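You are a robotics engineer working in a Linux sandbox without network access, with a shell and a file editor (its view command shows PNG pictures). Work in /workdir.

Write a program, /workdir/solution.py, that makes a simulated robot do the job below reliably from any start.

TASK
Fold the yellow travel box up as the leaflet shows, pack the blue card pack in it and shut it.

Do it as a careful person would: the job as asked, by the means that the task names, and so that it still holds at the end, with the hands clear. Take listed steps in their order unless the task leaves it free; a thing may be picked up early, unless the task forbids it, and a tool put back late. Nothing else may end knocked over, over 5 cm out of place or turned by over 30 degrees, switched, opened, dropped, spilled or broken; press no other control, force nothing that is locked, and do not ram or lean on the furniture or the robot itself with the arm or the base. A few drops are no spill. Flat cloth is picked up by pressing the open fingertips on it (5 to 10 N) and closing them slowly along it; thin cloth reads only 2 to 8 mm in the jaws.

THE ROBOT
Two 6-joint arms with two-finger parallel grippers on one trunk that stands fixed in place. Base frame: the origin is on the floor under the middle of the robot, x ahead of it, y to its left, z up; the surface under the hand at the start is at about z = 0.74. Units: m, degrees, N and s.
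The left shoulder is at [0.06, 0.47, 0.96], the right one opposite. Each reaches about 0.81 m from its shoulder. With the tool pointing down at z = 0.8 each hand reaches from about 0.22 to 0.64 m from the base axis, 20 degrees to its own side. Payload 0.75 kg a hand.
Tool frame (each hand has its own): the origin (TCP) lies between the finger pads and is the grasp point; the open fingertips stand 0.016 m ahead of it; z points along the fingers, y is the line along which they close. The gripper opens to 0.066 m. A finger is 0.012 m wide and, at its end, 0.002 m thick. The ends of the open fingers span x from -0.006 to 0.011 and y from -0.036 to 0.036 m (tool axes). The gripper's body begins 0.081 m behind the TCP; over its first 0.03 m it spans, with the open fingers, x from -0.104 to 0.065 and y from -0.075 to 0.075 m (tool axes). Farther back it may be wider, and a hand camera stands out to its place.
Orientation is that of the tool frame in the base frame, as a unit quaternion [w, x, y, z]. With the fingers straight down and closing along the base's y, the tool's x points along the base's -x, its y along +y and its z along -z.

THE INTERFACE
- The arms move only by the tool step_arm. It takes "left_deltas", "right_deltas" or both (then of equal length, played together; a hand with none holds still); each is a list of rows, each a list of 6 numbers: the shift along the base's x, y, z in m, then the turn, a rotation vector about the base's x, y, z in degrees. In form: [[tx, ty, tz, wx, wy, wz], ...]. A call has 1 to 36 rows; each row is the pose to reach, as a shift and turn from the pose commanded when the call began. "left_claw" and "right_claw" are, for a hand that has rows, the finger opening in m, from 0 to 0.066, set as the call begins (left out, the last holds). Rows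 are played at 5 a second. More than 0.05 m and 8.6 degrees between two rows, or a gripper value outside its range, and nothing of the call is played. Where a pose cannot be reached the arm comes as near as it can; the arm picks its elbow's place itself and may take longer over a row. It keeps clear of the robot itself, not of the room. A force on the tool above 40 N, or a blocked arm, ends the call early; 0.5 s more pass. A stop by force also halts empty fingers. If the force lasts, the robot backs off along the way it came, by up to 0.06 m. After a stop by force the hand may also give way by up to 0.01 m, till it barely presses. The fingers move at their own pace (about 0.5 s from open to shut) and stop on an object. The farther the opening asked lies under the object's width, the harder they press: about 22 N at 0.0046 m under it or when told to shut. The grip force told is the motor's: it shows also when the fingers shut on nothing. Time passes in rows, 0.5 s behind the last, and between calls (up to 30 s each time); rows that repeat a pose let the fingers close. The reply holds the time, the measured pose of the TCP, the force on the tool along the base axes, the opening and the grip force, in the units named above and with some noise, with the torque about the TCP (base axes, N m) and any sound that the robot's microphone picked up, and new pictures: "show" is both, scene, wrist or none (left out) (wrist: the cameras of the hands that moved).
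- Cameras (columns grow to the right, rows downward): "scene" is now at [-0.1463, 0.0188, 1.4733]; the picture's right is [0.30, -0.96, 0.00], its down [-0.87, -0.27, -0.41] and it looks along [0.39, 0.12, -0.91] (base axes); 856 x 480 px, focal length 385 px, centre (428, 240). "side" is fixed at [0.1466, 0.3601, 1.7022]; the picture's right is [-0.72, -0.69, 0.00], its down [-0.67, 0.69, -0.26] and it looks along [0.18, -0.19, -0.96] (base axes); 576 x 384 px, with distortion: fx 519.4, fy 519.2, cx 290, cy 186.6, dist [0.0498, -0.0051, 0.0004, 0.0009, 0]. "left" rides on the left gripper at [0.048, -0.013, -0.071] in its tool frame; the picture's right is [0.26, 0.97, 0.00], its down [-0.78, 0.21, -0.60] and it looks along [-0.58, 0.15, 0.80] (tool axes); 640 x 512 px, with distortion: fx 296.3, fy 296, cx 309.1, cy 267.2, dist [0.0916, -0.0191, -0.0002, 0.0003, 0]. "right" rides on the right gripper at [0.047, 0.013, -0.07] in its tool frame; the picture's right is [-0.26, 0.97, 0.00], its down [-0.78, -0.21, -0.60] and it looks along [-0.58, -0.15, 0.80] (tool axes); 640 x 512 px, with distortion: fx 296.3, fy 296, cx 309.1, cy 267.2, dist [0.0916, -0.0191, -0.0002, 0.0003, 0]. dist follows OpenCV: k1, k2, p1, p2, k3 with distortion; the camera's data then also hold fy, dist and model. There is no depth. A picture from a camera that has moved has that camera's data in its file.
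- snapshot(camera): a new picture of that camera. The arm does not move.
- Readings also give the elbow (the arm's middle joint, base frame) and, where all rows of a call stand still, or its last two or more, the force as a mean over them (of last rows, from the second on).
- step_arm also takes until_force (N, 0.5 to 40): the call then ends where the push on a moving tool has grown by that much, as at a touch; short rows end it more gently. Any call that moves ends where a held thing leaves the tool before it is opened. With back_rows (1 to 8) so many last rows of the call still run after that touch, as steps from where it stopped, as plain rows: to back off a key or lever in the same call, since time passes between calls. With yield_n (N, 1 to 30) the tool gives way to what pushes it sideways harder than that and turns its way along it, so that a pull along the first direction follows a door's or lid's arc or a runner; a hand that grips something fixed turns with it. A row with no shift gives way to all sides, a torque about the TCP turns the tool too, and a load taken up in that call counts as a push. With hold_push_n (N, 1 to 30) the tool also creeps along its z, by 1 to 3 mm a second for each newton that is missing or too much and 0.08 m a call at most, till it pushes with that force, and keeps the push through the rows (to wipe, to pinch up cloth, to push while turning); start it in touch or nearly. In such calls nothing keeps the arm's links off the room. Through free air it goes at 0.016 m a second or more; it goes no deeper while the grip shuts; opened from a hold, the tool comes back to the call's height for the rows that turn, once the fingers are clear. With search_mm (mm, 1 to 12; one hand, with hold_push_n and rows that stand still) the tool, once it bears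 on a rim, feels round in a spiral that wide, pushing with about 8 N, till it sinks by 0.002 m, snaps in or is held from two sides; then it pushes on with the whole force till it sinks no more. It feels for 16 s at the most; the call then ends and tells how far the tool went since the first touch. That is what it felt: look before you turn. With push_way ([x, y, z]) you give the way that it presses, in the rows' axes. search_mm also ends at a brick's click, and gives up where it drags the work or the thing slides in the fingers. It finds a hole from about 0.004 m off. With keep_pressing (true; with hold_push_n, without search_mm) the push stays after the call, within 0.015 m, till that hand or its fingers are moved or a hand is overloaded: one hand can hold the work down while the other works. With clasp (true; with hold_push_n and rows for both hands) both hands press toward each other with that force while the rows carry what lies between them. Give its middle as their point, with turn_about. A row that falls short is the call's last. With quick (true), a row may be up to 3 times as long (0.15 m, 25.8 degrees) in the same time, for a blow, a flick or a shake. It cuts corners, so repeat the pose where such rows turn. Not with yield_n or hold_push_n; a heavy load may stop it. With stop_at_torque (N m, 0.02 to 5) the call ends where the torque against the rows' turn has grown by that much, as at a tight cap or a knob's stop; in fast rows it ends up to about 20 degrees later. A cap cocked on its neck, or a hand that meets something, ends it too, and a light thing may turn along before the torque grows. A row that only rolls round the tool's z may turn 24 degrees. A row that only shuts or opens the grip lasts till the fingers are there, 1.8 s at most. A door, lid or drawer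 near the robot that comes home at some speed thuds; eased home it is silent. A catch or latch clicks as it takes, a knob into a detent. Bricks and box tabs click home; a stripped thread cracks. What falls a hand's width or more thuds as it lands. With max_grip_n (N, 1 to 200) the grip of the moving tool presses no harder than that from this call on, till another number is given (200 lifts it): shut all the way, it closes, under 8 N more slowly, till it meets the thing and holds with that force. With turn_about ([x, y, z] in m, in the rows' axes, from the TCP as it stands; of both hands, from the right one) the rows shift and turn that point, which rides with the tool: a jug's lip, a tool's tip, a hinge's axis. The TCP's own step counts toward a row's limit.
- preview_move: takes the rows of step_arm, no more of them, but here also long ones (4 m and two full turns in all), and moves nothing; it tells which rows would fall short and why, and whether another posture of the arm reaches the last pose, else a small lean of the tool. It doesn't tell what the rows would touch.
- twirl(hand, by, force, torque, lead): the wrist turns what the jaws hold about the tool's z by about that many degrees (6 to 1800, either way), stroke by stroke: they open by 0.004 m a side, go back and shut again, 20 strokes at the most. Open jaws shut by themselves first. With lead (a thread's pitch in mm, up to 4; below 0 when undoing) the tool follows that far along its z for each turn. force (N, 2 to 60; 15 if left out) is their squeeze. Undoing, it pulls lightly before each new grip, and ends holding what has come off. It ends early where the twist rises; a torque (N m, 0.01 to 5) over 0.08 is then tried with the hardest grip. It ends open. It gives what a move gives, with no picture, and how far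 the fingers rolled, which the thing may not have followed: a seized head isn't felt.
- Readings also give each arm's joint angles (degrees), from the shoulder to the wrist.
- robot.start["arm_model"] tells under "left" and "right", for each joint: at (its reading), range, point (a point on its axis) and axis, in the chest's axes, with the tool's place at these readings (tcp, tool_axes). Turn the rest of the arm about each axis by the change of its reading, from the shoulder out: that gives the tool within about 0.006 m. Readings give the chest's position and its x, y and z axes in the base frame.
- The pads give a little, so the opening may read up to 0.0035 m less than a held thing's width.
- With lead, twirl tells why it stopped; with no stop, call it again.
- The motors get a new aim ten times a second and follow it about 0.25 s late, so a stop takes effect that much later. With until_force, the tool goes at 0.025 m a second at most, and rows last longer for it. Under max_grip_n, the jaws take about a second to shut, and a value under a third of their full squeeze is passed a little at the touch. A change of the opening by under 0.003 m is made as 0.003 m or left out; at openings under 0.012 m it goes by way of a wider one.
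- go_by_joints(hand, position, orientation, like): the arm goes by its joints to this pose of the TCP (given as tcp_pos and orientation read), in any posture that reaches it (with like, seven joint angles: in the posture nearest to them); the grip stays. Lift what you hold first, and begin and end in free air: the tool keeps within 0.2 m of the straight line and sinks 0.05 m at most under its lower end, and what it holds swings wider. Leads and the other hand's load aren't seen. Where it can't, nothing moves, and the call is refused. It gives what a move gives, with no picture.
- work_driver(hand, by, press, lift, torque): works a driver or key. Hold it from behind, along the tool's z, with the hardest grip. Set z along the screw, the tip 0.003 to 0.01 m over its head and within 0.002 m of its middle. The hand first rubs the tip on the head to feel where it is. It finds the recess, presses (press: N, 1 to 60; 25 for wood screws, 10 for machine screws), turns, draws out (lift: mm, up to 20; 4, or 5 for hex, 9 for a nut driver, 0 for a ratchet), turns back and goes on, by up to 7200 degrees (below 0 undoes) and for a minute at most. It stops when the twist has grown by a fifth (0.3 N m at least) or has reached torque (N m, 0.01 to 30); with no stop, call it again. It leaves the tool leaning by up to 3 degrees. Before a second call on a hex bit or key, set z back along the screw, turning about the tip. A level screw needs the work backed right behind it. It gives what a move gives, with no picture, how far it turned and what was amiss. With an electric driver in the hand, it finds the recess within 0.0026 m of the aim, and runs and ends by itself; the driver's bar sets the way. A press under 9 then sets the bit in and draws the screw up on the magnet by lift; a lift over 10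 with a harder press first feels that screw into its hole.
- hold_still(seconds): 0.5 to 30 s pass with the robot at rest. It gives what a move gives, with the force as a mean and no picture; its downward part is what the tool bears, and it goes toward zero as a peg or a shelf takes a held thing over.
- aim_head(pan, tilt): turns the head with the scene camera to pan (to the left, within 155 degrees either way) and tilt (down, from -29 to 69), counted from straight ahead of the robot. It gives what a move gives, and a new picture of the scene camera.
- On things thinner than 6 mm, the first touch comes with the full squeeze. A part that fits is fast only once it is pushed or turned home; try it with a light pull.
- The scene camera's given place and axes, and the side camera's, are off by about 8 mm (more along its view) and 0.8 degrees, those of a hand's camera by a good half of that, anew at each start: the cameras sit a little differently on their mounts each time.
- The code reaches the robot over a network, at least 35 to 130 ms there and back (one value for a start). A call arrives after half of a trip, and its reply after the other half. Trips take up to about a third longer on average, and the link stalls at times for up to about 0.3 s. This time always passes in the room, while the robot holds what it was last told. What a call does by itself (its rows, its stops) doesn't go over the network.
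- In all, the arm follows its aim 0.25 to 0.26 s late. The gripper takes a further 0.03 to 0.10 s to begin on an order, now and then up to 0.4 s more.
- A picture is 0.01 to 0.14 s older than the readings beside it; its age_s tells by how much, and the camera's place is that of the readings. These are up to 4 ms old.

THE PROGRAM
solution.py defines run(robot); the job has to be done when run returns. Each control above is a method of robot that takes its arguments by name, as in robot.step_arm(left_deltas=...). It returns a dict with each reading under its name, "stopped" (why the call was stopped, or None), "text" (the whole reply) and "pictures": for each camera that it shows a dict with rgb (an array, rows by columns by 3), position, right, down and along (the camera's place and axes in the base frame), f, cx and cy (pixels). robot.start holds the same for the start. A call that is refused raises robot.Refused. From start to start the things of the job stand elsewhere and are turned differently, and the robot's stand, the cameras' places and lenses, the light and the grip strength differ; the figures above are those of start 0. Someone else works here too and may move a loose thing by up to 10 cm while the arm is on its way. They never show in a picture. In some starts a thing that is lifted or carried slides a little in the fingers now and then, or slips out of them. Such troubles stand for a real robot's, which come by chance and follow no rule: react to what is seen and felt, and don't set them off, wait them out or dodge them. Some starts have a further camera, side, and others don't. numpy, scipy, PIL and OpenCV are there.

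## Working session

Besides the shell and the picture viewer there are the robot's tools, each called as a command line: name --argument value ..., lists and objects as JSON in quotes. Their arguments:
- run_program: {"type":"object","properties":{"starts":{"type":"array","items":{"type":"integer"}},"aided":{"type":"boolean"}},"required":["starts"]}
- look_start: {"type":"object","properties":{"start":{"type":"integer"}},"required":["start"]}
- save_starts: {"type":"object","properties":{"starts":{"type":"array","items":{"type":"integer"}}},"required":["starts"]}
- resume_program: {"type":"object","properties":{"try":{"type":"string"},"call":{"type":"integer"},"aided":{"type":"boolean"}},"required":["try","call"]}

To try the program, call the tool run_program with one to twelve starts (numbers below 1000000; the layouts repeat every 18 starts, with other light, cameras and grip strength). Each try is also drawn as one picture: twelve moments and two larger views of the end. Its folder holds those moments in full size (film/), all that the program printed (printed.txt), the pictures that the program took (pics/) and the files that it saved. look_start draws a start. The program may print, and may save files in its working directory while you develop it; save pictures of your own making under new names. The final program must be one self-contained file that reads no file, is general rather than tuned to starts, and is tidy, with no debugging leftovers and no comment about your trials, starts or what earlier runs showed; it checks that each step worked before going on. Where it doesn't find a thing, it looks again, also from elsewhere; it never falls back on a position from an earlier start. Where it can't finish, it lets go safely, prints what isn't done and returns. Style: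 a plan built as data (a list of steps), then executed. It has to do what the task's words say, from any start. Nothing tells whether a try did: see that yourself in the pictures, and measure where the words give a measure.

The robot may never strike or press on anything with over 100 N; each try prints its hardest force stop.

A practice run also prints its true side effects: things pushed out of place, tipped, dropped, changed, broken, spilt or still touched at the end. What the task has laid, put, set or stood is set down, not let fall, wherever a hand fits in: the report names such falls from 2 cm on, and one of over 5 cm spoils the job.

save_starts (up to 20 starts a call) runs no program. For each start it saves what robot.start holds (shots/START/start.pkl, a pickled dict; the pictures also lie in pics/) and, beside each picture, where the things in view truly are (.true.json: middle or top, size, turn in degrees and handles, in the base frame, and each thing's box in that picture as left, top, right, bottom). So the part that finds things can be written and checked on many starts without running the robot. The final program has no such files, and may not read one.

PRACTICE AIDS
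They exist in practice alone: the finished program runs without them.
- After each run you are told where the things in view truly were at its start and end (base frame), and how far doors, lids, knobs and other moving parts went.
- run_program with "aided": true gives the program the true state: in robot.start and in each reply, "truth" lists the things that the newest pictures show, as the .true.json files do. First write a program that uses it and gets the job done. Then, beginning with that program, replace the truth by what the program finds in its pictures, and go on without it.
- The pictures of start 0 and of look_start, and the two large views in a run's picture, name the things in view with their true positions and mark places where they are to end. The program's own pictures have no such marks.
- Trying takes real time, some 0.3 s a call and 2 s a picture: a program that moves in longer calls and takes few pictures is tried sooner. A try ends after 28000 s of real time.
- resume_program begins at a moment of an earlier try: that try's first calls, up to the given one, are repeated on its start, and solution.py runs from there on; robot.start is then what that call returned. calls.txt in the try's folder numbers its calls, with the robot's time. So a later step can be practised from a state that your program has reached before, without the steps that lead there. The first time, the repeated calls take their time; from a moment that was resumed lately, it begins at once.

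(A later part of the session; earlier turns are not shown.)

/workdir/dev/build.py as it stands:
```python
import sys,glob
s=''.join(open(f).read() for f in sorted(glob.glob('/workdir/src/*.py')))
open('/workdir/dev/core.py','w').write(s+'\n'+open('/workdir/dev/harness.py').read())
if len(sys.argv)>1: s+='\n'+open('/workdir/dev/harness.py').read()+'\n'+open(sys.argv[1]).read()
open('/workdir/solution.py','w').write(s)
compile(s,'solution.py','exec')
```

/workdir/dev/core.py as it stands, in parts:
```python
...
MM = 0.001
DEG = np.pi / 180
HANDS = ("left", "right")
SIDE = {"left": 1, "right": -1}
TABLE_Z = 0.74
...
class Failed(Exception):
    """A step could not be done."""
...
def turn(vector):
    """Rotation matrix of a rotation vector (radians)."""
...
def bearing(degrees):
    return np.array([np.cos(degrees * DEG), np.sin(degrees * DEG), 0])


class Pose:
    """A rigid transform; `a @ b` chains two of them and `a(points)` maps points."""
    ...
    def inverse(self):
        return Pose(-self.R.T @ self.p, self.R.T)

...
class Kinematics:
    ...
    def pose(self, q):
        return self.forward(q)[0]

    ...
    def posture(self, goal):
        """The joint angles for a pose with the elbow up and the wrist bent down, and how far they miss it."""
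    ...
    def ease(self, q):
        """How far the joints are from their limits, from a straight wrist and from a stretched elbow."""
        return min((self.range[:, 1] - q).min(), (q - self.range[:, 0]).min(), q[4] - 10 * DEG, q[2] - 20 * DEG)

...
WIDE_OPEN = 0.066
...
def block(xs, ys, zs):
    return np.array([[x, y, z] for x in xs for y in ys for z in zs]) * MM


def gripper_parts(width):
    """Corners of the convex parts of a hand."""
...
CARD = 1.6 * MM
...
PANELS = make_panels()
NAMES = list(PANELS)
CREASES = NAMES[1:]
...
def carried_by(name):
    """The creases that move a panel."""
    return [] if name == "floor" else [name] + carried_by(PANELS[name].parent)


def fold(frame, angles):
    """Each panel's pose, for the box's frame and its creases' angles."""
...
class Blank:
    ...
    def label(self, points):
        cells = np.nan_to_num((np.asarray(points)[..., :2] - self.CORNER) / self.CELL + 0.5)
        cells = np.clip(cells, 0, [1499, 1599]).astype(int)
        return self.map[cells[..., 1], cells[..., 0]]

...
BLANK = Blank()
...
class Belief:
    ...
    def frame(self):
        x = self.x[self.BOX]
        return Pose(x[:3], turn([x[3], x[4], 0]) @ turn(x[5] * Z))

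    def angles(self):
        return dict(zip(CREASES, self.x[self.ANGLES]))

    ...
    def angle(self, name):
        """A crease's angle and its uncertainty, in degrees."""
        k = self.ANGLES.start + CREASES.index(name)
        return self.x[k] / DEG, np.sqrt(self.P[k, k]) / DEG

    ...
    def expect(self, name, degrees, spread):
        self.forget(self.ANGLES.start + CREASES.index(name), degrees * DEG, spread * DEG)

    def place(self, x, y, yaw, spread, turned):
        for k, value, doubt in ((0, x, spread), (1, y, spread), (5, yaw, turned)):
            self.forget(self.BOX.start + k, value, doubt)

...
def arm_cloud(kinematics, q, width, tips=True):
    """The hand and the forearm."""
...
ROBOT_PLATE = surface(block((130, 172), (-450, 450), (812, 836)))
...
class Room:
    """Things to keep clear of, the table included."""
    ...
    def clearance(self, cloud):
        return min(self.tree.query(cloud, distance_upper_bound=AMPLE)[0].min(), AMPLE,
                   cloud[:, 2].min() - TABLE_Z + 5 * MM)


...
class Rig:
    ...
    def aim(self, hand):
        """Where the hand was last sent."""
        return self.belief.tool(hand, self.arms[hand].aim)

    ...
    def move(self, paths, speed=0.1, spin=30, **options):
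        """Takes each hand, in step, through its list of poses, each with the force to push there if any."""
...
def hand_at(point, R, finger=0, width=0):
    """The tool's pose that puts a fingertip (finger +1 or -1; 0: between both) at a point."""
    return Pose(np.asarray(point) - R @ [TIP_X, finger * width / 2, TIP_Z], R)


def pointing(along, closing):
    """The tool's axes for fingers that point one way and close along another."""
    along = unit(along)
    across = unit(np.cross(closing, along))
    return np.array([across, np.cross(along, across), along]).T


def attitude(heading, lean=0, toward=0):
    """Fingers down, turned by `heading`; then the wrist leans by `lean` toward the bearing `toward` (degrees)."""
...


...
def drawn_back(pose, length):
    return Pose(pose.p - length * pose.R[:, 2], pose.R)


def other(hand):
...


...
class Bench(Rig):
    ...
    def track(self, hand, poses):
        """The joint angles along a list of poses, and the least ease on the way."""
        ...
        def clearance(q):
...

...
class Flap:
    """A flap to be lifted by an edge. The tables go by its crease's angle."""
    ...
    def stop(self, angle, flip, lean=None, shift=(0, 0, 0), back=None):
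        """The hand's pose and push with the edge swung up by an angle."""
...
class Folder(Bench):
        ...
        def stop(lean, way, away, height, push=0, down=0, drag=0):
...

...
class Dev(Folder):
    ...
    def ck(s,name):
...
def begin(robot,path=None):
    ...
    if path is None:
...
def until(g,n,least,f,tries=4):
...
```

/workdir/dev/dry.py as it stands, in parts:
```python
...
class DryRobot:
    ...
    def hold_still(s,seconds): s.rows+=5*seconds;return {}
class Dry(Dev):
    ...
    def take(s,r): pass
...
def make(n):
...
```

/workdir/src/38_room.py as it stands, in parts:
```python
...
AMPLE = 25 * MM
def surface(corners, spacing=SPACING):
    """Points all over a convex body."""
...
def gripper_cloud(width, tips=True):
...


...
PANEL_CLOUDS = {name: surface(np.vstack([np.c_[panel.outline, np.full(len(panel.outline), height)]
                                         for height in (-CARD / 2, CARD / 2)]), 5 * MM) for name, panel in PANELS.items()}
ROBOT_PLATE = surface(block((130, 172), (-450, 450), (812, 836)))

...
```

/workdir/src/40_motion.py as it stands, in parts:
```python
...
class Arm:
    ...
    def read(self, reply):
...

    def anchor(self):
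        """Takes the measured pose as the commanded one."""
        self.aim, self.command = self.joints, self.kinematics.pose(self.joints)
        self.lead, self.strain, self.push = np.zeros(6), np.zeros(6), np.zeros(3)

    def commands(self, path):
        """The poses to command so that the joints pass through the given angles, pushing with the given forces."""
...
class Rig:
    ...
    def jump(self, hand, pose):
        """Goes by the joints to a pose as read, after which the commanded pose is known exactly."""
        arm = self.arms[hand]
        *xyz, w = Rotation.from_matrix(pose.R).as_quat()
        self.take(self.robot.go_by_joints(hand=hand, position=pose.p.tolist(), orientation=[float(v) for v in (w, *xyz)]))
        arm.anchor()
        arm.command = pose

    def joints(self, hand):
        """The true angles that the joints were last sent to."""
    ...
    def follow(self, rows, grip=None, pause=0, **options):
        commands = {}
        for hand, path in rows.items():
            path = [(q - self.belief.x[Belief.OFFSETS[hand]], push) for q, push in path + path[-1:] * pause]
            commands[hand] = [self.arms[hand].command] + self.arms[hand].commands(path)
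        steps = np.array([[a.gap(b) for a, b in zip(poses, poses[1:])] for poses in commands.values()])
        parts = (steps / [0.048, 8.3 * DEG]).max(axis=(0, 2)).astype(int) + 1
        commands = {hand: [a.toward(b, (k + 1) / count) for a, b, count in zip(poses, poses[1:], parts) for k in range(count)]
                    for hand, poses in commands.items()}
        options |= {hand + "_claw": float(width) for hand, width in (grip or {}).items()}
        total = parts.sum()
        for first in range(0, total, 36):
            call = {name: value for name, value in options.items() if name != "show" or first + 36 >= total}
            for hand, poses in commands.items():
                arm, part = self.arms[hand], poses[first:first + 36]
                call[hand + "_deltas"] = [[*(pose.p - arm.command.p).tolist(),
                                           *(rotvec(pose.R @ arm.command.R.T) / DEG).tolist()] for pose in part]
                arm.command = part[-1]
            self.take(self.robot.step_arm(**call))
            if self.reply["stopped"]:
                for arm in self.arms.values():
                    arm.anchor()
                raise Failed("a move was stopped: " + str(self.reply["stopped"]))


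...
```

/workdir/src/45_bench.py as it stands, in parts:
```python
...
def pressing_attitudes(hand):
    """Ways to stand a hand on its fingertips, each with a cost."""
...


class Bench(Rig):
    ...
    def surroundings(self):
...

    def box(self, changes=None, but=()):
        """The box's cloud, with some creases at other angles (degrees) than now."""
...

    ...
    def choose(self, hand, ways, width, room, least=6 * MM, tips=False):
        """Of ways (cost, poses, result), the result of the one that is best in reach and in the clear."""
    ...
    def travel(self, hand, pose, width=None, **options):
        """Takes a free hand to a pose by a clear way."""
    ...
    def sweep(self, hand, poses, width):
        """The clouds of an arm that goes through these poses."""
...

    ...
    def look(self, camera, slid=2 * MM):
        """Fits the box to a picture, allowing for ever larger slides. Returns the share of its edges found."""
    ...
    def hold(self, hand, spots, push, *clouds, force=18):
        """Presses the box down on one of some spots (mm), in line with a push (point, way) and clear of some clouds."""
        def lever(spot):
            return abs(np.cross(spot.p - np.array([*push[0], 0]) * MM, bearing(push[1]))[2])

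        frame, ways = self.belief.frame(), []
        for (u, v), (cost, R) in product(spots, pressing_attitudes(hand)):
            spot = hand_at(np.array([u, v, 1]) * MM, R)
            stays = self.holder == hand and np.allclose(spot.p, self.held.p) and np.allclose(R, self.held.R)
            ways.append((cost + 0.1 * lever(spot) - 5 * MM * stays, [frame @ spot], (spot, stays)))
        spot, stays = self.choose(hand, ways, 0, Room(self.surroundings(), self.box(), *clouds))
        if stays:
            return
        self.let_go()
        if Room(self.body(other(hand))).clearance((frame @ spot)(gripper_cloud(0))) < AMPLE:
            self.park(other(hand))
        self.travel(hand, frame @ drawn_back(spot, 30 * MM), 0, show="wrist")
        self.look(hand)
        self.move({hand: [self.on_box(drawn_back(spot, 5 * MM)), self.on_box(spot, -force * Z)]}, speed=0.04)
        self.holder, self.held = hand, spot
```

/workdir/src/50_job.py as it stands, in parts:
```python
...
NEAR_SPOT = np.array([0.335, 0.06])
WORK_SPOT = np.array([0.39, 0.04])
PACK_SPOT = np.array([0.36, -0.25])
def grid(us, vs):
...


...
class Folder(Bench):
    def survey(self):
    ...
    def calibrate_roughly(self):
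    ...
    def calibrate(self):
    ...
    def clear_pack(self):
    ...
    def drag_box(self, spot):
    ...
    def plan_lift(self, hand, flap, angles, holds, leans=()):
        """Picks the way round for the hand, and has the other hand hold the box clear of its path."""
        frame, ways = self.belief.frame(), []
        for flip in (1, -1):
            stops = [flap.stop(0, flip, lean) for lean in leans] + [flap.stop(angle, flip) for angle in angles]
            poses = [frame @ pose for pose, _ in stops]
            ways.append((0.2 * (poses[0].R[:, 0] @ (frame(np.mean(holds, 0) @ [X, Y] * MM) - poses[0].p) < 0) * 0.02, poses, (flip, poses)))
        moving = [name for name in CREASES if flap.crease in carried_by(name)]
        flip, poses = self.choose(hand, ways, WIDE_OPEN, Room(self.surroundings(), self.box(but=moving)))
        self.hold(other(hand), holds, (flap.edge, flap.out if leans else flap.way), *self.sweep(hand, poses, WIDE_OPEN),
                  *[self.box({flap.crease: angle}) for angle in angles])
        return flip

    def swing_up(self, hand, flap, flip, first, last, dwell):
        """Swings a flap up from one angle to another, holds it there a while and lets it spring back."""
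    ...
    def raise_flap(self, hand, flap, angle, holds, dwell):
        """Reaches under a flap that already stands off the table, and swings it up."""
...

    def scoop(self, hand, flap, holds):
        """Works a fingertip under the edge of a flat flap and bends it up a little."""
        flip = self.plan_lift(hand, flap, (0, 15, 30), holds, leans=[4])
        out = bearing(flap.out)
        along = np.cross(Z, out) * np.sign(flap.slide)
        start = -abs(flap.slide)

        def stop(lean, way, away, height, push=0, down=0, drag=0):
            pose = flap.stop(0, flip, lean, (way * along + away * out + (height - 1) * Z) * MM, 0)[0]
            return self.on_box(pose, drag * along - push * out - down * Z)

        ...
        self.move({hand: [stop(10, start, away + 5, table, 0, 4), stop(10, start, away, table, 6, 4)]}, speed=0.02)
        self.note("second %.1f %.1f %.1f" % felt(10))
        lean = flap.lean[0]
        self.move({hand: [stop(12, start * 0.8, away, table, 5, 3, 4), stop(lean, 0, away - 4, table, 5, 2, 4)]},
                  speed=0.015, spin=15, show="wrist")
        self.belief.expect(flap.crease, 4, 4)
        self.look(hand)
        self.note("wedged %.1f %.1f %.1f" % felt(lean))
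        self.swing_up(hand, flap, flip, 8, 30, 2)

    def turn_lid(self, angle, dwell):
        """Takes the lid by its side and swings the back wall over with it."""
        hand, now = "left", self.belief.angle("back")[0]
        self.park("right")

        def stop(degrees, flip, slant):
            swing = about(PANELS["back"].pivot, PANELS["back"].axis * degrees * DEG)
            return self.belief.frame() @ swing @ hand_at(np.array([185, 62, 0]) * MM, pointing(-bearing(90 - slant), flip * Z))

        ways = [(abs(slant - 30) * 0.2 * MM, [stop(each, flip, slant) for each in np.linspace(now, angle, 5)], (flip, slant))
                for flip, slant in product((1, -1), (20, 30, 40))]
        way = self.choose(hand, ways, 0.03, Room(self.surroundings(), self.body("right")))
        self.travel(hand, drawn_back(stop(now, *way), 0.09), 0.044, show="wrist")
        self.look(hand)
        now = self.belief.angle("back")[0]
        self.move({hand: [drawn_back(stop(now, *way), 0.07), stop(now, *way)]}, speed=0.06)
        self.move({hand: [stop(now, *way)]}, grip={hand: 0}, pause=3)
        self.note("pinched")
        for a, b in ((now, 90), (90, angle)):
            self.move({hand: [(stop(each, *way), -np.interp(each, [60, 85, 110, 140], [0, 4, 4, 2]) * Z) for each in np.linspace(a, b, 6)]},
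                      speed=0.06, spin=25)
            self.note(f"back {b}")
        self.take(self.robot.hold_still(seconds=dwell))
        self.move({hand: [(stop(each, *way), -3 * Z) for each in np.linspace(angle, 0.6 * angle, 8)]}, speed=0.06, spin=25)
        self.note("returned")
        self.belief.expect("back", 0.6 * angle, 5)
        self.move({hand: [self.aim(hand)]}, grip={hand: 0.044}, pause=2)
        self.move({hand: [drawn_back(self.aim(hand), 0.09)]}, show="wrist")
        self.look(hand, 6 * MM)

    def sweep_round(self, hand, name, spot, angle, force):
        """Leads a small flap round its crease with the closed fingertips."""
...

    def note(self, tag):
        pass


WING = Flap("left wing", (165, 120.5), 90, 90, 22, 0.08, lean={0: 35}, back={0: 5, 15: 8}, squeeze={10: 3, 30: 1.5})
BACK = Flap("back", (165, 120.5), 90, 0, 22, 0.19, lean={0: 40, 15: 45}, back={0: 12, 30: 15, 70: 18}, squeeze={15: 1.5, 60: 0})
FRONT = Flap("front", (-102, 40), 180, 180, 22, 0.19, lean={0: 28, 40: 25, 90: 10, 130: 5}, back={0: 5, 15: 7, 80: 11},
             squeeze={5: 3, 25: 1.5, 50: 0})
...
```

```bash
cd /workdir && python3 - <<'E'
import re
def sub(fn,a,b,n=1):
    s=open(fn).read();assert a in s,(fn,a);open(fn,'w').write(s.replace(a,b,n))
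sub('src/38_room.py','block((130, 172), (-450, 450), (812, 836))','block((130, 182), (-450, 450), (802, 840))')
sub('src/40_motion.py','''            if self.reply["stopped"]:
                for arm in self.arms.values():
                    arm.anchor()
                raise Failed("a move was stopped: " + str(self.reply["stopped"]))''','''            trouble = self.reply["stopped"] or next((key for key in self.reply if "out of reach" in key), None)
            if trouble:
                for hand in commands:
                    self.arms[hand].anchor()
                raise Failed(f"a move was cut short: {trouble}")''')
sub('src/40_motion.py','''        self.aim, self.command = self.joints, self.kinematics.pose(self.joints)
        self.lead, self.strain, self.push = np.zeros(6), np.zeros(6), np.zeros(3)
''','''        self.aim, self.lead, self.strain, self.push = self.joints, np.zeros(6), np.zeros(6), np.zeros(3)
        self.command, self.exact = self.commands([(self.joints, self.push)])[0], False
''')
sub('src/40_motion.py','''        arm.command = pose

''','''        arm.command, arm.exact = pose, True

''')
sub('src/50_job.py','lean={0: 28, 40: 25, 90: 10, 130: 5}','lean={0: 28, 40: 25}')
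sub('src/50_job.py','def scoop(self, hand, flap, holds):','def scoop(self, hand, flap, angle, holds):')
sub('src/50_job.py','self.plan_lift(hand, flap, (0, 15, 30), holds, leans=[4])','self.plan_lift(hand, flap, np.linspace(0, angle, 4), holds, leans=[4])')
sub('src/50_job.py','self.swing_up(hand, flap, flip, 8, 30, 2)','self.swing_up(hand, flap, flip, 8, angle, 2)')
sub('src/50_job.py','WORK_SPOT = np.array([0.39, 0.04])','WORK_SPOT = np.array([0.4, 0.03])')
sub('src/50_job.py','for flip, slant in product((1, -1), (20, 30, 40))]','for flip, slant in product((1, -1), (20, 30, 40, 50))]')
sub('src/50_job.py','np.interp(each, [60, 85, 110, 140], [0, 4, 4, 2])','np.interp(each, [60, 85, 110, 150], [0, 5, 5, 4])')
sub('src/50_job.py','np.linspace(angle, 0.6 * angle, 8)','np.linspace(angle, 0.6 * angle - 3, 8)')
sub('src/50_job.py','self.belief.expect("back", 0.6 * angle, 5)','self.belief.expect("back", 0.52 * angle, 5)\n        self.belief.expect("lid", 7, 4)')
E
cat > dev/f5.py <<'E'
def run(robot):
    g=begin(robot,'027_start10/ck_back1.pkl');dry=getattr(robot,'dry',0)==1;h='left'
    if dry:
        g.survey();g.calibrate_roughly();g.clear_pack();g.drag_box(NEAR_SPOT);g.calibrate()
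        until(g,'left wing',7,lambda:g.scoop(h,WING,30,grid((135,155,175),(20,0,-25,-50))));g.ck('wing')
        until(g,'back',25,lambda:g.raise_flap(h,BACK,80,grid((-15,0,15,30),(0,-20,-40)),3));g.ck('back1')
    g.turn_lid(158,15);g.note('back %.0f'%g.belief.angle('back')[0]);g.ck('back')
    g.drag_box(WORK_SPOT);print(g.belief.frame().p);g.ck('moved')
    until(g,'front',18,lambda:g.scoop(h,FRONT,60,grid((-15,5,25),(40,20,0,-20,-40))));g.ck('front1')
    g.raise_flap(h,FRONT,147,grid((5,20,35),(0,-25,-45,-65)),15);g.ck('front')
    if not dry: return
    for h in HANDS:
        for wall,s in (('front',-1),('back',1)):
            g.sweep_round(h,f'{h} {wall} ear',(s*74,SIDE[h]*123),135,1.2)
E
python3 dev/build.py dev/f5.py && python3 dev/dry.py dev/f5.py 10
```

```text
== layout 10
  chose left clear 25 cost 0.0 ease 50 tip [428. 218. 891.] lean 10 to 100 cube 160
  chose right clear 25 cost 2.0 ease 32 tip [428.  18. 891.] lean 30 to -100 cube -163
  chose left clear 25 cost 0.0 ease 23 tip [  0. 150.   1.] lean 0 to -180 cube 135
  chose right clear 25 cost 2.4 ease 13 tip [   0. -150.    1.] lean 30 to -160 cube -132
  chose left clear 25 cost 0.0 ease 18 [1]
  chose right clear 25 cost 3.6 ease 15 tip [155. -50.   1.] lean 30 to -125 cube -137 
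  chose left clear 22 cost 0.0 ease 24 [1]
  chose right clear 25 cost 14.2 ease 18 tip [-15.   0.   1.] lean 15 to -125 cube -45 
   FAILED the left hand has no room to work ['run', 'turn_lid', 'choose', 'choose']
   calls 45 robot time 119 cpu 6
```

```bash
cd /workdir && cat > /tmp/x.py <<'E'
import sys;sys.path.insert(0,'/workdir/dev')
from dry import *
r=make(10);g=r.rig;g.survey()
for xs in (.335,.36):
  g.belief.place(xs,.06,0,.001,.01)
  for flip,slant,u in product((1,-1),(20,30,45,60),(185,200)):
    out=[]
    for back,lid in ((30,0),(90,10),(130,12),(140,12),(146,12)):
        pose=fold(g.belief.frame(),{'back':back*DEG,'lid':lid*DEG})['lid']@hand_at(np.array([u,62,0])*MM,pointing(-bearing(90-slant),flip*Z))
        out.append(pose)
    route,e=g.track('left',out);k=g.arms['left'].kinematics
    print(xs,flip,slant,u,[(int(k.ease(q)/DEG),int(1e3*(arm_cloud(k,q,0)[:,2].min()-TABLE_Z)),int(1e3*Room(ROBOT_PLATE).tree.query(arm_cloud(k,q,0))[0].min())) for q in route],e>0)
E
python3 /tmp/x.py
```

```text
0.335 1 20 185 [(5, 0, 227), (42, 59, 123), (30, 27, 21), (25, 3, 2), (22, -11, 1)] True
0.335 1 20 200 [(4, 7, 228), (45, 73, 124), (28, 36, 9), (22, 10, 1), (19, -6, 1)] True
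0.335 1 30 185 [(1, 8, 225), (37, 82, 124), (15, 37, 9), (7, 10, 1), (3, -5, 1)] True
0.335 1 30 200 [(0, 22, 227), (36, 97, 127), (12, 46, 3), (4, 17, 1), (0, 0, 0)] False
0.335 1 45 185 [(0, 83, 240), (22, 120, 129), (0, 50, 1), (0, 21, 1), (0, 4, 1)] False
0.335 1 45 200 [(-18, 240, 267), (-18, 247, 259), (-18, 247, 252), (-18, 247, 246), (-18, 247, 241)] False
0.335 1 60 185 [(1, 157, 255), (19, 125, 137), (-52, 64, 2), (-69, 30, 1), (-79, 10, 0)] False
0.335 1 60 200 [(0, 174, 261), (21, 140, 144), (-51, 73, 1), (-69, 37, 1), (-78, 15, 0)] False
0.335 -1 20 185 [(4, 5, 227), (15, 93, 123), (0, 40, 7), (0, 15, 0), (0, 0, 2)] False
0.335 -1 20 200 [(3, 12, 227), (17, 108, 125), (0, 49, 5), (0, 22, 1), (0, 6, 1)] False
0.335 -1 30 185 [(0, 12, 224), (25, 110, 125), (0, 49, 7), (0, 23, 2), (0, 6, 0)] False
0.335 -1 30 200 [(0, 40, 231), (29, 125, 129), (0, 58, 10), (0, 30, 1), (0, 15, 1)] False
0.335 -1 45 185 [(0, 76, 237), (22, 124, 131), (0, 74, 1), (0, 56, 1), (0, 42, 1)] False
0.335 -1 45 200 [(-18, 237, 266), (-18, 230, 227), (-18, 153, 78), (-18, 247, 148), (-18, 237, 148)] False
0.335 -1 60 185 [(0, 166, 257), (20, 125, 139), (-51, 67, 1), (-68, 33, 0), (-78, 12, 1)] False
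0.335 -1 60 200 [(0, 181, 262), (22, 140, 147), (-51, 76, 1), (-68, 40, 1), (-78, 17, 1)] False
0.36 1 20 185 [(0, 0, 223), (40, 59, 147), (34, 27, 44), (27, 3, 16), (23, -11, 10)] True
0.36 1 20 200 [(0, 16, 226), (43, 73, 148), (33, 36, 34), (27, 10, 4), (24, -6, 1)] False
0.36 1 30 185 [(0, 57, 236), (37, 82, 148), (20, 37, 33), (12, 10, 3), (8, -5, 2)] False
0.36 1 30 200 [(0, 93, 244), (37, 97, 150), (18, 46, 21), (9, 17, 0), (5, 0, 1)] False
0.36 1 45 185 [(-18, 234, 267), (-18, 247, 260), (-18, 247, 254), (-18, 247, 249), (-18, 247, 246)] False
0.36 1 45 200 [(2, 145, 257), (25, 135, 156), (0, 60, 3), (0, 28, 1), (0, 9, 0)] False
0.36 1 60 185 [(0, 182, 264), (22, 125, 158), (-50, 64, 6), (-68, 30, 1), (-78, 10, 1)] False
0.36 1 60 200 [(0, 190, 268), (24, 140, 163), (-49, 73, 7), (-68, 37, 1), (-78, 15, 0)] False
0.36 -1 20 185 [(0, 5, 223), (19, 93, 147), (0, 41, 31), (0, 16, 13), (0, 0, 5)] False
0.36 -1 20 200 [(0, 33, 229), (21, 108, 149), (0, 50, 21), (0, 23, 4), (0, 6, 0)] False
0.36 -1 30 185 [(0, 77, 239), (29, 110, 149), (0, 50, 22), (0, 23, 1), (0, 6, 1)] False
0.36 -1 30 200 [(0, 110, 246), (32, 125, 152), (0, 59, 20), (0, 30, 0), (0, 12, 1)] False
0.36 -1 45 185 [(0, 117, 247), (24, 124, 153), (0, 70, 18), (0, 54, 0), (0, 44, 0)] False
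0.36 -1 45 200 [(2, 162, 260), (24, 139, 158), (0, 81, 5), (0, 63, 1), (0, 48, 0)] False
0.36 -1 60 185 [(0, 187, 265), (22, 125, 159), (-49, 67, 7), (-67, 33, 1), (-77, 12, 1)] False
0.36 -1 60 200 [(0, 194, 268), (24, 140, 166), (-49, 76, 7), (-67, 40, 1), (-77, 17, 1)] False
```

```bash
cd /workdir && cat > dev/f7.py <<'E'
def run(robot):
    g=begin(robot);h='left'
    g.survey();g.calibrate_roughly();g.clear_pack();g.drag_box(NEAR_SPOT);g.calibrate()
    until(g,'left wing',7,lambda:g.scoop(h,WING,30,grid((135,155,175),(20,0,-25,-50))));g.ck('wing')
    for a in (95,105,115,125):
        print(a)
        try: g.plan_lift(h,BACK,np.linspace(4,a,6),grid((-45,-30,-15,0),(0,-20,-40,-60,-80)))
        except Failed as e: print(e)
E
python3 dev/dry.py dev/f7.py 10 | tail -22
```

```text
  chose right clear 25 cost 3.6 ease 15 tip [155. -50.   1.] lean 30 to -125 cube -137 
95
  chose left clear 22 cost 0.0 ease 24 [1]
  chose right clear 23 cost 14.3 ease 19 tip [-45.   0.   1.] lean 15 to -90 cube -44 
105
  chose left clear 22 cost 0.0 ease 24 [1]
  chose right clear 16 cost 14.8 ease 18 tip [-15.   0.   1.] lean 30 to -160 cube -87 
   WARN call 39 plate right 7
   WARN call 40 plate right 6
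115
  chose left clear 22 cost 4.0 ease 18 [-1]
  chose right clear 6 cost 19.7 ease 21 tip [  0. -20.   1.] lean 45 to -160 cube 96 
   WARN call 41 plate right 10
   WARN call 42 plate right 7
   WARN call 43 plate right 8
125
  chose left clear 22 cost 4.0 ease 18 [-1]
  chose right clear 11 cost 25.1 ease 9 tip [-30. -80.   1.] lean 45 to -125 cube 171 
   WARN call 44 plate right 9
   WARN call 45 plate right 9
   WARN call 46 plate right 11
   calls 46 robot time 123 cpu 14
```

```bash
cd /workdir && python3 - <<'E'
s=open('src/50_job.py').read()
a=s.index('    def turn_lid(');b=s.index('    def note(')
open('dev/old_pinch.txt','w').write(s[a:b])
new='''    def sweep_round(self, hand, name, spot, angle, force, holds, dwell=15):
        """Leads a panel round its crease with the closed fingers on its outer face, holds it there and lets it go."""
        side, now = SIDE[hand], self.belief.angle(name)[0]
        moving = [each for each in CREASES if name in carried_by(each)]
        lever = np.linalg.norm(np.cross(PANELS[name].axis, np.array([*spot, 0]) * MM - PANELS[name].pivot))
        first = now - 10 * MM / lever / DEG

        def folded(degrees):
            return fold(self.belief.frame(), self.belief.angles() | {name: degrees * DEG})

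        def touch(poses, degrees, R, share):
            R = turn(share * degrees * DEG * (poses[name].R @ PANELS[name].axis)) @ self.belief.frame().R @ R
            pose, normal, depths = hand_at(poses[name](np.array([*spot, 0]) * MM), R), poses[name].R[:, 2], [0]
            for each in moving:
                local = (poses[each].inverse() @ pose)(CLOSED_FINGERS)
                depths += list(local[BLANK.label(local) == NAMES.index(each), 2])
            return Pose(pose.p - (max(depths) + CARD / 2) * normal, R), normal, max(depths)

        def stops(a, b, push):
            touches = [touch(folded(each), each, *way) for each in np.linspace(a, b, 2 + int(abs(b - a) / 10))]
            return [(pose, push * normal) for pose, normal, _ in touches]

        marks = np.linspace(first, angle, 5)
        states = [folded(each) for each in marks]
        cards = [np.vstack([poses[each](PANEL_CLOUDS[each][::3]) for each in moving]) for poses in states]
        ways = []
        for lean, toward, heading, share in product((15, 35, 50, 62), (60, 90, 120), range(-180, 180, 45), (0, 0.3, -0.3)):
            R = attitude(heading * side, lean, toward * side)
            poses, _, depths = zip(*[touch(state, each, R, share) for state, each in zip(states, marks)])
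            clear = min(HAND_BODY.query(pose.inverse()(card), distance_upper_bound=AMPLE)[0].min()
                        for pose, card in zip(poses, cards))
            if clear > 8 * MM:
                cost = abs(share) * 4 * MM + 0.3 * np.mean(depths) + 0.5 * max(0, 18 * MM - clear)
                ways.append((cost, poses, (R, share, poses)))
        *way, poses = self.choose(hand, ways, 0, Room(self.surroundings(), self.box(but=moving)), tips=True)
        self.hold(other(hand), holds, None, *self.sweep(hand, poses, 0), *cards)
        self.travel(hand, drawn_back(poses[0], 0.06), 0, show="wrist")
        self.look(hand)
        self.move({hand: stops(first, first, 0)})
        self.note(name)
        self.move({hand: stops(now, (now + angle) / 2, force)}, speed=0.06)
        self.note(name)
        self.move({hand: stops((now + angle) / 2, angle, force)}, speed=0.06)
        self.take(self.robot.hold_still(seconds=dwell))
        self.note(name)
        self.belief.expect(name, 0.58 * angle, 6)
        self.move({hand: stops(angle, 0.55 * angle + first - now, 0)}, speed=0.06)
        self.move({hand: [drawn_back(self.aim(hand), 0.06)]}, show="wrist")
        self.look(hand)
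        self.note(name + " %.0f±%.0f" % self.belief.angle(name))

'''
open('src/50_job.py','w').write(s[:a]+new+s[b:])
def sub(fn,a,b,n=1):
    s=open(fn).read();assert a in s,(fn,a);open(fn,'w').write(s.replace(a,b,n))
sub('src/38_room.py','ROBOT_PLATE =','''CLOSED_FINGERS = np.vstack([surface(part, 3 * MM) for part in gripper_parts(0)[0:4:2]])
HAND_BODY = cKDTree(gripper_cloud(0)[gripper_cloud(0)[:, 2] < -50 * MM])
ROBOT_PLATE =''')
sub('src/45_bench.py','return abs(np.cross(spot.p','return 0 if push is None else abs(np.cross(spot.p')
sub('src/45_bench.py','''        for (u, v), (cost, R) in product(spots, pressing_attitudes(hand)):
            spot''','''        for (u, v), (cost, R) in product(spots, pressing_attitudes(hand)):
            cost += 0.06 * np.hypot(u, v) * MM * (push is None)
            spot''')
sub('src/50_job.py','''flap.out if leans else flap.way), *self''','''flap.out) if leans else None, *self''')
E
cat > dev/f5.py <<'E'
def run(robot):
    g=begin(robot,'027_start10/ck_wing.pkl');dry=getattr(robot,'dry',0)==1;h='left'
    if dry:
        g.survey();g.calibrate_roughly();g.clear_pack();g.drag_box(NEAR_SPOT);g.calibrate()
        until(g,'left wing',7,lambda:g.scoop(h,WING,30,grid((135,155,175),(20,0,-25,-50))));g.ck('wing')
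    until(g,'back',25,lambda:g.raise_flap(h,BACK,100,grid((-40,-20,0),(0,-20,-40)),5));g.ck('back1')
    g.sweep_round(h,'back',(180,70),150,1.4,grid((-30,0),(-115,-130,-160)));g.ck('back')
    g.drag_box(WORK_SPOT);print(g.belief.frame().p);g.ck('moved')
    until(g,'front',18,lambda:g.scoop(h,FRONT,60,grid((-15,5,25),(40,20,0,-20,-40))));g.ck('front1')
    g.raise_flap(h,FRONT,147,grid((5,20,35),(0,-25,-45,-65)),15);g.ck('front')
    if not dry: return
    for h in HANDS:
        for wall,s in (('front',-1),('back',1)):
            g.sweep_round(h,f'{h} {wall} ear',(s*74,SIDE[h]*123),135,1.2,grid((-30, -15, 0), -SIDE[h] * np.array([0, 25, 45, 65])))
E
python3 dev/build.py dev/f5.py && python3 dev/dry.py dev/f5.py 10 | tail -n +8
```

```text
  chose left clear 22 cost 0.0 ease 24 [1]
  chose right clear 17 cost 3.6 ease 18 tip [-20.   0.   1.] lean 30 to -160 cube -132 
   WARN call 36 plate right 11
   WARN call 37 plate right 8
  chose left clear 25 cost 2.3 ease 14 lean 50 to 60 cube -78 0
  chose right clear 25 cost 13.1 ease 11 tip [ -30. -160.    1.] lean 30 to -90 cube -41 
  chose left clear 11 cost 3.6 ease 31 tip [  0. 150.   1.] lean 45 to 90 cube 145
  chose right clear 25 cost 2.8 ease 9 tip [   0. -150.    1.] lean 30 to -160 cube -87
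[0.4  0.03 0.74]
  chose left clear 25 cost 4.0 ease 28 [-1]
   FAILED the right hand has no room to work ['run', 'until', '<lambda>', 'scoop', 'plan_lift', 'hold', 'choose', 'choose']
   calls 60 robot time 179 cpu 14
```

```bash
cd /workdir && cat > /tmp/x.py <<'E'
import sys;sys.path.insert(0,'/workdir/dev')
from dry import *
r=make(10);g=r.rig;g.survey();g.pack=None
g.belief.place(.4,.03,0,.001,.01);g.belief.expect('back',87,1)
F_=g.belief.frame()
for v0 in (40,62):
  fl=Flap("front", (-102, v0), 180, 180, 22, 0.19, lean={0: 28, 40: 25}, back={0: 5, 15: 7, 80: 11},squeeze={5: 3, 25: 1.5, 50: 0})
  poses=[F_@fl.stop(0,-1,4,np.array([0,22,0])*MM)[0]]+[F_@fl.stop(a,-1)[0] for a in (0,20,40,60)]
  A=Room(*g.sweep('left',poses,WIDE_OPEN));Bx=Room(g.box(),g.box({'front':60}),ROBOT_PLATE);k=g.arms['right'].kinematics
  for u,v in grid((-35,-20,0,20),(0,-20,-40,-60)):
    best=[]
    for lean,toward,hd in product((15,30,45),(-70,-90,-110,-130),range(-180,180,15)):
        p=F_@hand_at(np.array([u,v,1])*MM,attitude(hd,lean,toward));c=p(gripper_cloud(0,False))
        a,b=A.clearance(c),Bx.clearance(c)
        if min(a,b)>.005:
            q,m=k.posture(p)
            if m<1e-3: best.append((round(min(a,b)*1e3),round(a*1e3),round(b*1e3),lean,toward,hd,round(k.ease(q)/DEG)))
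    print(v0,u,v,sorted(best)[::-1][:2])
E
python3 /tmp/x.py
```

```text
40 -35 0 []
40 -35 -20 []
40 -35 -40 [(9, 9, 9, 45, -90, -135, 20), (8, 13, 8, 45, -70, -180, 2)]
40 -35 -60 [(11, 11, 11, 45, -90, -165, 21), (10, 10, 11, 30, -90, -30, 19)]
40 -20 0 []
40 -20 -20 [(5, 5, 5, 30, -90, -90, 22)]
40 -20 -40 [(9, 9, 11, 45, -90, -165, 21), (8, 8, 10, 45, -90, -150, 21)]
40 -20 -60 [(15, 15, 15, 45, -90, -180, 22), (13, 13, 13, 45, -90, -135, 22)]
40 0 0 []
40 0 -20 [(6, 9, 6, 45, -110, 75, 5)]
40 0 -40 [(6, 16, 6, 45, -110, 75, 6)]
40 0 -60 [(13, 13, 13, 45, -110, 165, 9), (11, 11, 11, 45, -90, -15, 24)]
40 20 0 []
40 20 -20 []
40 20 -40 [(6, 11, 6, 45, -110, -30, 8)]
40 20 -60 [(13, 13, 13, 45, -110, -15, 9), (9, 10, 9, 45, -130, 165, 1)]
62 -35 0 []
62 -35 -20 [(7, 7, 11, 45, -90, -165, 19), (5, 11, 5, 45, -70, -150, 19)]
62 -35 -40 [(11, 11, 11, 45, -90, -165, 20), (10, 10, 10, 45, -90, -150, 20)]
62 -35 -60 [(16, 23, 16, 30, -90, -90, 18), (16, 19, 16, 30, -70, -135, 25)]
62 -20 0 [(5, 5, 6, 30, -90, -90, 21)]
62 -20 -20 [(10, 10, 11, 45, -90, -165, 20), (7, 10, 7, 45, -90, -150, 20)]
62 -20 -40 [(15, 15, 15, 45, -90, -180, 21), (11, 11, 11, 45, -90, -165, 21)]
62 -20 -60 [(19, 20, 19, 30, -90, -135, 20), (19, 20, 19, 30, -110, -90, 6)]
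62 0 0 [(6, 11, 6, 45, -110, 75, 3)]
62 0 -20 [(6, 17, 6, 45, -110, 75, 5)]
62 0 -40 [(10, 10, 10, 45, -110, -180, 7), (6, 18, 6, 45, -110, 75, 6)]
62 0 -60 [(15, 16, 15, 30, -110, -135, 9), (13, 13, 13, 45, -110, 165, 9)]
62 20 0 []
62 20 -20 []
62 20 -40 [(6, 11, 6, 45, -110, -30, 8)]
62 20 -60 [(13, 13, 13, 45, -110, -15, 9), (11, 11, 11, 30, -130, -135, 3)]
```

```bash
cd /workdir && cat > /tmp/x.py <<'E'
import sys;sys.path.insert(0,'/workdir/dev')
from dry import *
r=make(10);g=r.rig;g.survey();g.pack=None
k=g.arms['left'].kinematics;print(k.range/DEG)
for y in (.03,.08):
 for hd in (20,10,0,-10,-20,-30,-40):
  g.belief.place(.4,y,hd*DEG,.001,.01);F_=g.belief.frame()
  poses=[F_@FRONT.stop(0,1,4,np.array([0,22,0])*MM)[0]]+[F_@FRONT.stop(a,1)[0] for a in (0,20,40,60,100,147)]
  route,e=g.track('left',poses);print(y,hd,round(e/DEG),(route[1]/DEG).round(),(route[-1]/DEG).round())
for n in range(18):
    r=make(n);L=r.rig.leaflet;i=L[:,0].argmin();print(n,L[0,:2],L[i,:2],L[-1,:2])
E
python3 /tmp/x.py
```

```text
[[-175.  175.]
 [-104.   70.]
 [   2.  178.]
 [-175.  175.]
 [-105.  126.]
 [-175.  175.]]
0.03 20 -57 [ 70.  44.  84. -34.  57. 175.] [ 61.  43.  82. -31.  55. 175.]
0.03 10 -57 [ 69.  40.  93. -38.  48. 175.] [ 59.  41.  86. -32.  48. 175.]
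0.03 0 -57 [ 67.  37. 101. -43.  39. 175.] [ 58.  39.  90. -32.  42. 170.]
0.03 -10 -57 [ 64.  34. 106. -47.  31. 175.] [ 56.  38.  92. -31.  36. 158.]
0.03 -20 1 [ 60.  32. 111. -50.  23. 174.] [ 54.  37.  93. -27.  31. 144.]
0.03 -30 6 [ 56.  31. 113. -48.  16. 161.] [ 51.  37.  93. -19.  28. 127.]
0.03 -40 0 [ 51.  30. 114. -32.  10. 132.] [ 49.  38.  92.  -9.  26. 106.]
0.08 20 -57 [ 68.  38.  98. -38.  50. 175.] [ 57.  36.  95. -34.  48. 175.]
0.08 10 -57 [ 67.  34. 106. -43.  42. 175.] [ 56.  34.  99. -35.  42. 175.]
0.08 0 -57 [ 64.  31. 112. -49.  34. 175.] [ 54.  33. 101. -36.  36. 171.]
0.08 -10 -57 [ 61.  29. 117. -56.  26. 175.] [ 52.  32. 103. -34.  30. 159.]
0.08 -20 -57 [ 56.  27. 121. -62.  18. 175.] [ 50.  32. 104. -29.  25. 144.]
0.08 -30 1 [ 51.  26. 123. -64.  11. 173.] [ 47.  32. 103. -20.  22. 124.]
0.08 -40 -6 [ 46.  26. 122. -41.   4. 136.] [ 45.  33. 102.  -6.  20. 100.]
0 [0.89 0.03] [0.54 0.13] [0.8  0.53]
1 [ 0.68 -0.04] [0.62 0.34] [1.  0.5]
2 [0.97 0.05] [0.68 0.44] [0.99 0.58]
3 [0.85 0.01] [0.62 0.39] [0.99 0.56]
4 [ 0.96 -0.12] [0.72 0.1 ] [0.89 0.37]
5 [ 0.89 -0.03] [0.53 0.02] [0.99 0.49]
6 [ 0.82 -0.03] [0.7  0.36] [0.79 0.42]
7 [0.78 0.04] [0.59 0.37] [0.99 0.61]
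8 [0.86 0.04] [0.64 0.36] [0.99 0.51]
9 [ 0.9  -0.12] [0.64 0.  ] [0.85 0.36]
10 [ 0.84 -0.07] [0.65 0.34] [0.99 0.46]
11 [0.86 0.01] [0.74 0.09] [0.99 0.43]
12 [ 0.72 -0.01] [0.64 0.38] [0.99 0.54]
13 [ 0.97 -0.01] [0.67 0.02] [0.94 0.41]
14 [0.84 0.06] [0.6  0.34] [0.99 0.47]
15 [ 0.99 -0.13] [ 0.63 -0.09] [0.71 0.3 ]
16 [ 0.82 -0.06] [0.66 0.04] [0.99 0.32]
17 [ 0.98 -0.07] [0.59 0.29] [0.79 0.37]
```

```bash
cd /workdir && cat > dev/f5.py <<'E'
def run(robot):
    g=begin(robot,'027_start10/ck_wing.pkl');dry=getattr(robot,'dry',0)==1;h='left'
    if dry:
        g.survey();g.calibrate_roughly();g.clear_pack();g.drag_box(NEAR_SPOT);g.calibrate()
        until(g,'left wing',7,lambda:g.scoop(h,WING,30,grid((135,155,175),(20,0,-25,-50))));g.ck('wing')
    until(g,'back',25,lambda:g.raise_flap(h,BACK,100,grid((-40,-20,0),(0,-20,-40)),5));g.ck('back1')
    g.drag_box(WORK_SPOT);print(g.belief.frame().p);g.ck('moved')
    until(g,'front',18,lambda:g.scoop(h,FRONT,60,grid((-15,5,25),(40,20,0,-20,-40))));g.ck('front1')
    g.raise_flap(h,FRONT,147,grid((5,20,35),(0,-25,-45,-65)),15);g.ck('front')
    g.sweep_round(h,'back',(180,70),150,1.4,grid((-30,0),(-115,-130,-160)));g.ck('back')
    if not dry: return
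    for h in HANDS:
        for wall,s in (('front',-1),('back',1)):
            g.sweep_round(h,f'{h} {wall} ear',(s*74,SIDE[h]*123),135,1.2,grid((-30, -15, 0), -SIDE[h] * np.array([0, 25, 45, 65])))
E
python3 dev/build.py dev/f5.py && python3 dev/dry.py dev/f5.py 10 | tail -n +8
```

```text
  chose left clear 22 cost 0.0 ease 24 [1]
  chose right clear 17 cost 3.6 ease 18 tip [-20.   0.   1.] lean 30 to -160 cube -132 
   WARN call 36 plate right 11
   WARN call 37 plate right 8
  chose left clear 25 cost 2.4 ease 3 tip [  0. 150.   1.] lean 30 to 160 cube 132
  chose right clear 25 cost 1.2 ease 17 tip [   0. -150.    1.] lean 15 to -125 cube -135
[0.4  0.03 0.74]
  chose left clear 25 cost 4.0 ease 28 [-1]
  chose right clear 14 cost 12.3 ease 20 tip [ 25. -40.   1.] lean 30 to -90 cube 139 
  chose left clear 25 cost 4.0 ease 30 [-1]
  chose right clear 18 cost 6.5 ease 18 tip [ 35. -65.   1.] lean 15 to -90 cube 136 
  chose left clear 25 cost 7.8 ease 15 lean 50 to 90 cube -147 0
  chose right clear 23 cost 12.9 ease 25 tip [   0. -160.    1.] lean 30 to -55 cube 137 
  chose left clear 15 cost 3.1 ease 17 lean 15 to 90 cube 0 0
  chose right clear 22 cost 6.6 ease 26 tip [-15. -65.   1.] lean 15 to -125 cube -1 
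  chose left clear 7 cost 2.2 ease 9 lean 50 to 60 cube 140 0.3
  chose right clear 22 cost 1.6 ease 26 tip [-15. -65.   1.] lean 15 to -125 cube -1 stays
  chose right clear 15 cost 2.9 ease 16 lean 15 to -120 cube 91 0
  chose left clear 16 cost 5.4 ease 21 tip [-15.  45.   1.] lean 15 to 160 cube -91 
  chose right clear 10 cost 2.2 ease 4 lean 50 to -60 cube -140 0.3
  chose left clear 21 cost 4.3 ease 24 tip [-15.  25.   1.] lean 15 to 125 cube 1 
   calls 121 robot time 395 cpu 34
```

resume_program --try "027_start10" --call 45 --aided true

```text
start 10: the program crashed; ended at 145 s after 18 calls; force stops 0; side effects: none; picture: runs/029_start10/film.png
truly, at the start (base frame, m): yellow travel box middle [0.398, 0.168, 0.741], turned -76.0 degrees; blue card pack middle [0.419, -0.208, 0.752], turned -86.0 degrees; yellow travel box inside top [0.402, 0.169, 0.742], turned -76.0 degrees; yellow travel box left outer wall middle [0.37, 0.279, 0.741], turned to -0.0 degrees (shut 90.0, open 0.0); yellow travel box left front ear middle [0.295, 0.258, 0.741], turned to -0.0 degrees (shut 90.0, open 0.0); yellow travel box left wall top middle [0.364, 0.304, 0.741], turned to 0.0 degrees (shut 90.0, open 0.0); yellow travel box left inner wall middle [0.357, 0.329, 0.741], turned to 0.0 degrees (shut 90.0, open 0.0); yellow travel box front wall middle [0.322, 0.149, 0.741], turned to 0.0 degrees (shut 90.0, open 0.0); yellow travel box left back ear middle [0.446, 0.297, 0.741], turned to 0.0 degrees (shut 90.0, open 0.0); yellow travel box back wall middle [0.475, 0.188, 0.741], turned to -0.0 degrees (shut 90.0, open 0.0); yellow travel box right front ear middle [0.351, 0.04, 0.741], turned to -0.0 degrees (shut 90.0, open 0.0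); yellow travel box left lid wing middle [0.529, 0.305, 0.741], turned to 0.0 degrees (shut 90.0, open 0.0); yellow travel box right inner wall middle [0.439, 0.008, 0.741], turned to 0.0 degrees (shut 90.0, open 0.0); yellow travel box right wall top middle [0.433, 0.033, 0.741], turned to 0.0 degrees (shut 90.0, open 0.0); yellow travel box right outer wall middle [0.427, 0.058, 0.741], turned to 0.0 degrees (shut 90.0, open 0.0); yellow travel box lid middle [0.551, 0.208, 0.741], turned to -0.0 degrees (shut 90.0, open 0.0)
truly, at the end (base frame, m): yellow travel box middle [0.347, 0.071, 0.741], turned -90.0 degrees; blue card pack middle [0.36, -0.25, 0.752], turned -86.0 degrees; yellow travel box inside top [0.351, 0.072, 0.742], turned -90.0 degrees; yellow travel box front wall middle [0.268, 0.071, 0.741], turned to 0.1 degrees (shut 90.0, open 0.0); yellow travel box left back ear middle [0.418, 0.185, 0.756], turned to 0.1 degrees (shut 90.0, open 0.0); yellow travel box left wall top middle [0.346, 0.212, 0.741], turned to 0.1 degrees (shut 90.0, open 0.0); yellow travel box left inner wall middle [0.346, 0.237, 0.741], turned to 0.3 degrees (shut 90.0, open 0.0); yellow travel box left outer wall middle [0.346, 0.186, 0.741], turned to 0.0 degrees (shut 90.0, open 0.0); yellow travel box left lid wing middle [0.473, 0.171, 0.818], turned to 20.6 degrees (shut 90.0, open 0.0); yellow travel box left front ear middle [0.268, 0.184, 0.741], turned to 0.0 degrees (shut 90.0, open 0.0); yellow travel box right front ear middle [0.269, -0.042, 0.741], turned to 0.1 degrees (shut 90.0, open 0.0); yellow travel box right outer wall middle [0.347, -0.043, 0.741], turned to 0.0 degrees (shut 90.0, open 0.0); yellow travel box back wall middle [0.42, 0.072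, 0.757], turned to 43.4 degrees (shut 90.0, open 0.0); yellow travel box right wall top middle [0.348, -0.069, 0.741], turned to -0.1 degrees (shut 90.0, open 0.0); yellow travel box lid middle [0.476, 0.072, 0.811], turned to 0.6 degrees (shut 90.0, open 0.0); yellow travel box right back ear middle [0.419, -0.041, 0.756], turned to 0.2 degrees (shut 90.0, open 0.0)
truly, parts that move: yellow travel box left outer wall turns from 90 (shut) to 0 (open) degrees: -0 at the start, -0 to -0 on the way, 0 at the end; yellow travel box left front ear turns from 90 (shut) to 0 (open) degrees: -0 at the start, -0 to -0 on the way, 0 at the end; yellow travel box left wall top turns from 90 (shut) to 0 (open) degrees: 0 at the start, 0 to 0.1 on the way, 0.1 at the end; yellow travel box left inner wall turns from 90 (shut) to 0 (open) degrees: 0 at the start, 0 to 0.3 on the way, 0.3 at the end; yellow travel box front wall turns from 90 (shut) to 0 (open) degrees: 0 at the start, 0 to 0.1 on the way, 0.1 at the end; yellow travel box left back ear turns from 90 (shut) to 0 (open) degrees: 0 at the start, 0 to 0.1 on the way, 0.1 at the end; yellow travel box back wall turns from 90 (shut) to 0 (open) degrees: -0 at the start, -0.1 to 88.2 on the way, 43.4 at the end; yellow travel box right front ear turns from 90 (shut) to 0 (open) degrees: -0 at the start, -0 to 0.1 on the way, 0.1 at the end
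  chose left clear 22 cost 0.0 ease 25 [1]
  chose right clear 20 cost 3.6 ease 16 tip [-20.   0.   1.] lean 30 to -160 cube -132 
[0] back 30: tip [143.8 108.6  43.6] f [ 3. -1. -2.] w 66 box [0.345, 0.07, 0.741] 0 t0 back=14 lw=35 lid=9 | bel 343 74 1 seen 93 0.68
[1] back 90: tip [ 23.1 112.5  93.1] f [ 4. -0. -0.] w 66 box [0.345, 0.07, 0.741] 0 t0 back=75 lw=41 lid=9 | bel 343 74 1 seen 93 0.68
[2] back 100: tip [-24.5 123.6  80.3] f [ 4. -0. -1.] w 66 box [0.345, 0.07, 0.741] 0 t0 back=87 lw=40 lid=8 | bel 343 74 1 seen 93 0.68
[3] rest 45: tip [137.6 139.2  84.3] f [ 4. -2. -1.] w 66 box [0.345, 0.07, 0.741] 0 t0 back=44 lw=21 lid=1 | bel 342 74 2 seen 124 0.63
CK back1 call 61
  chose left clear 24 cost 4.1 ease 11 tip [  0. 115.   1.] lean 15 to 160 cube 46
  KEY 63 stops so far 1
  KEY 63 stopped in row 17 (left hand) the arm was blocked; the commanded pose is now the measured one
Traceback (most recent call last):
  File "solution.py", line 1488, in run
    g.drag_box(WORK_SPOT);print(g.belief.frame().p);g.ck('moved')
    ~~~~~~~~~~^^^^^^^^^^^
  File "solution.py", line 1164, in drag_box
    self.travel(hand, raised(frame @ grips[hand], 0.04), 0, show="wrist")
    ~~~~~~~~~~~^^^^^^^^^^^^^^^^^^^^^^^^^^^^^^^^^^^^^^^^^^^^^^^^^^^^^^^^^^
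  File "solution.py", line 982, in travel
    self.swing(hand, best[1], grip=None if width is None else {hand: width}, **options)
    ~~~~~~~~~~^^^^^^^^^^^^^^^^^^^^^^^^^^^^^^^^^^^^^^^^^^^^^^^^^^^^^^^^^^^^^^^^^^^^^^^^^
  File "solution.py", line 822, in swing
    self.follow({hand: rows}, **options)
    ~~~~~~~~~~~^^^^^^^^^^^^^^^^^^^^^^^^^
  File "solution.py", line 847, in follow
    raise Failed(f"a move was cut short: {trouble}")
<run_path>.Failed: a move was cut short: stopped in row 17 (left hand): the arm was blocked; the commanded pose is now the measured one
```

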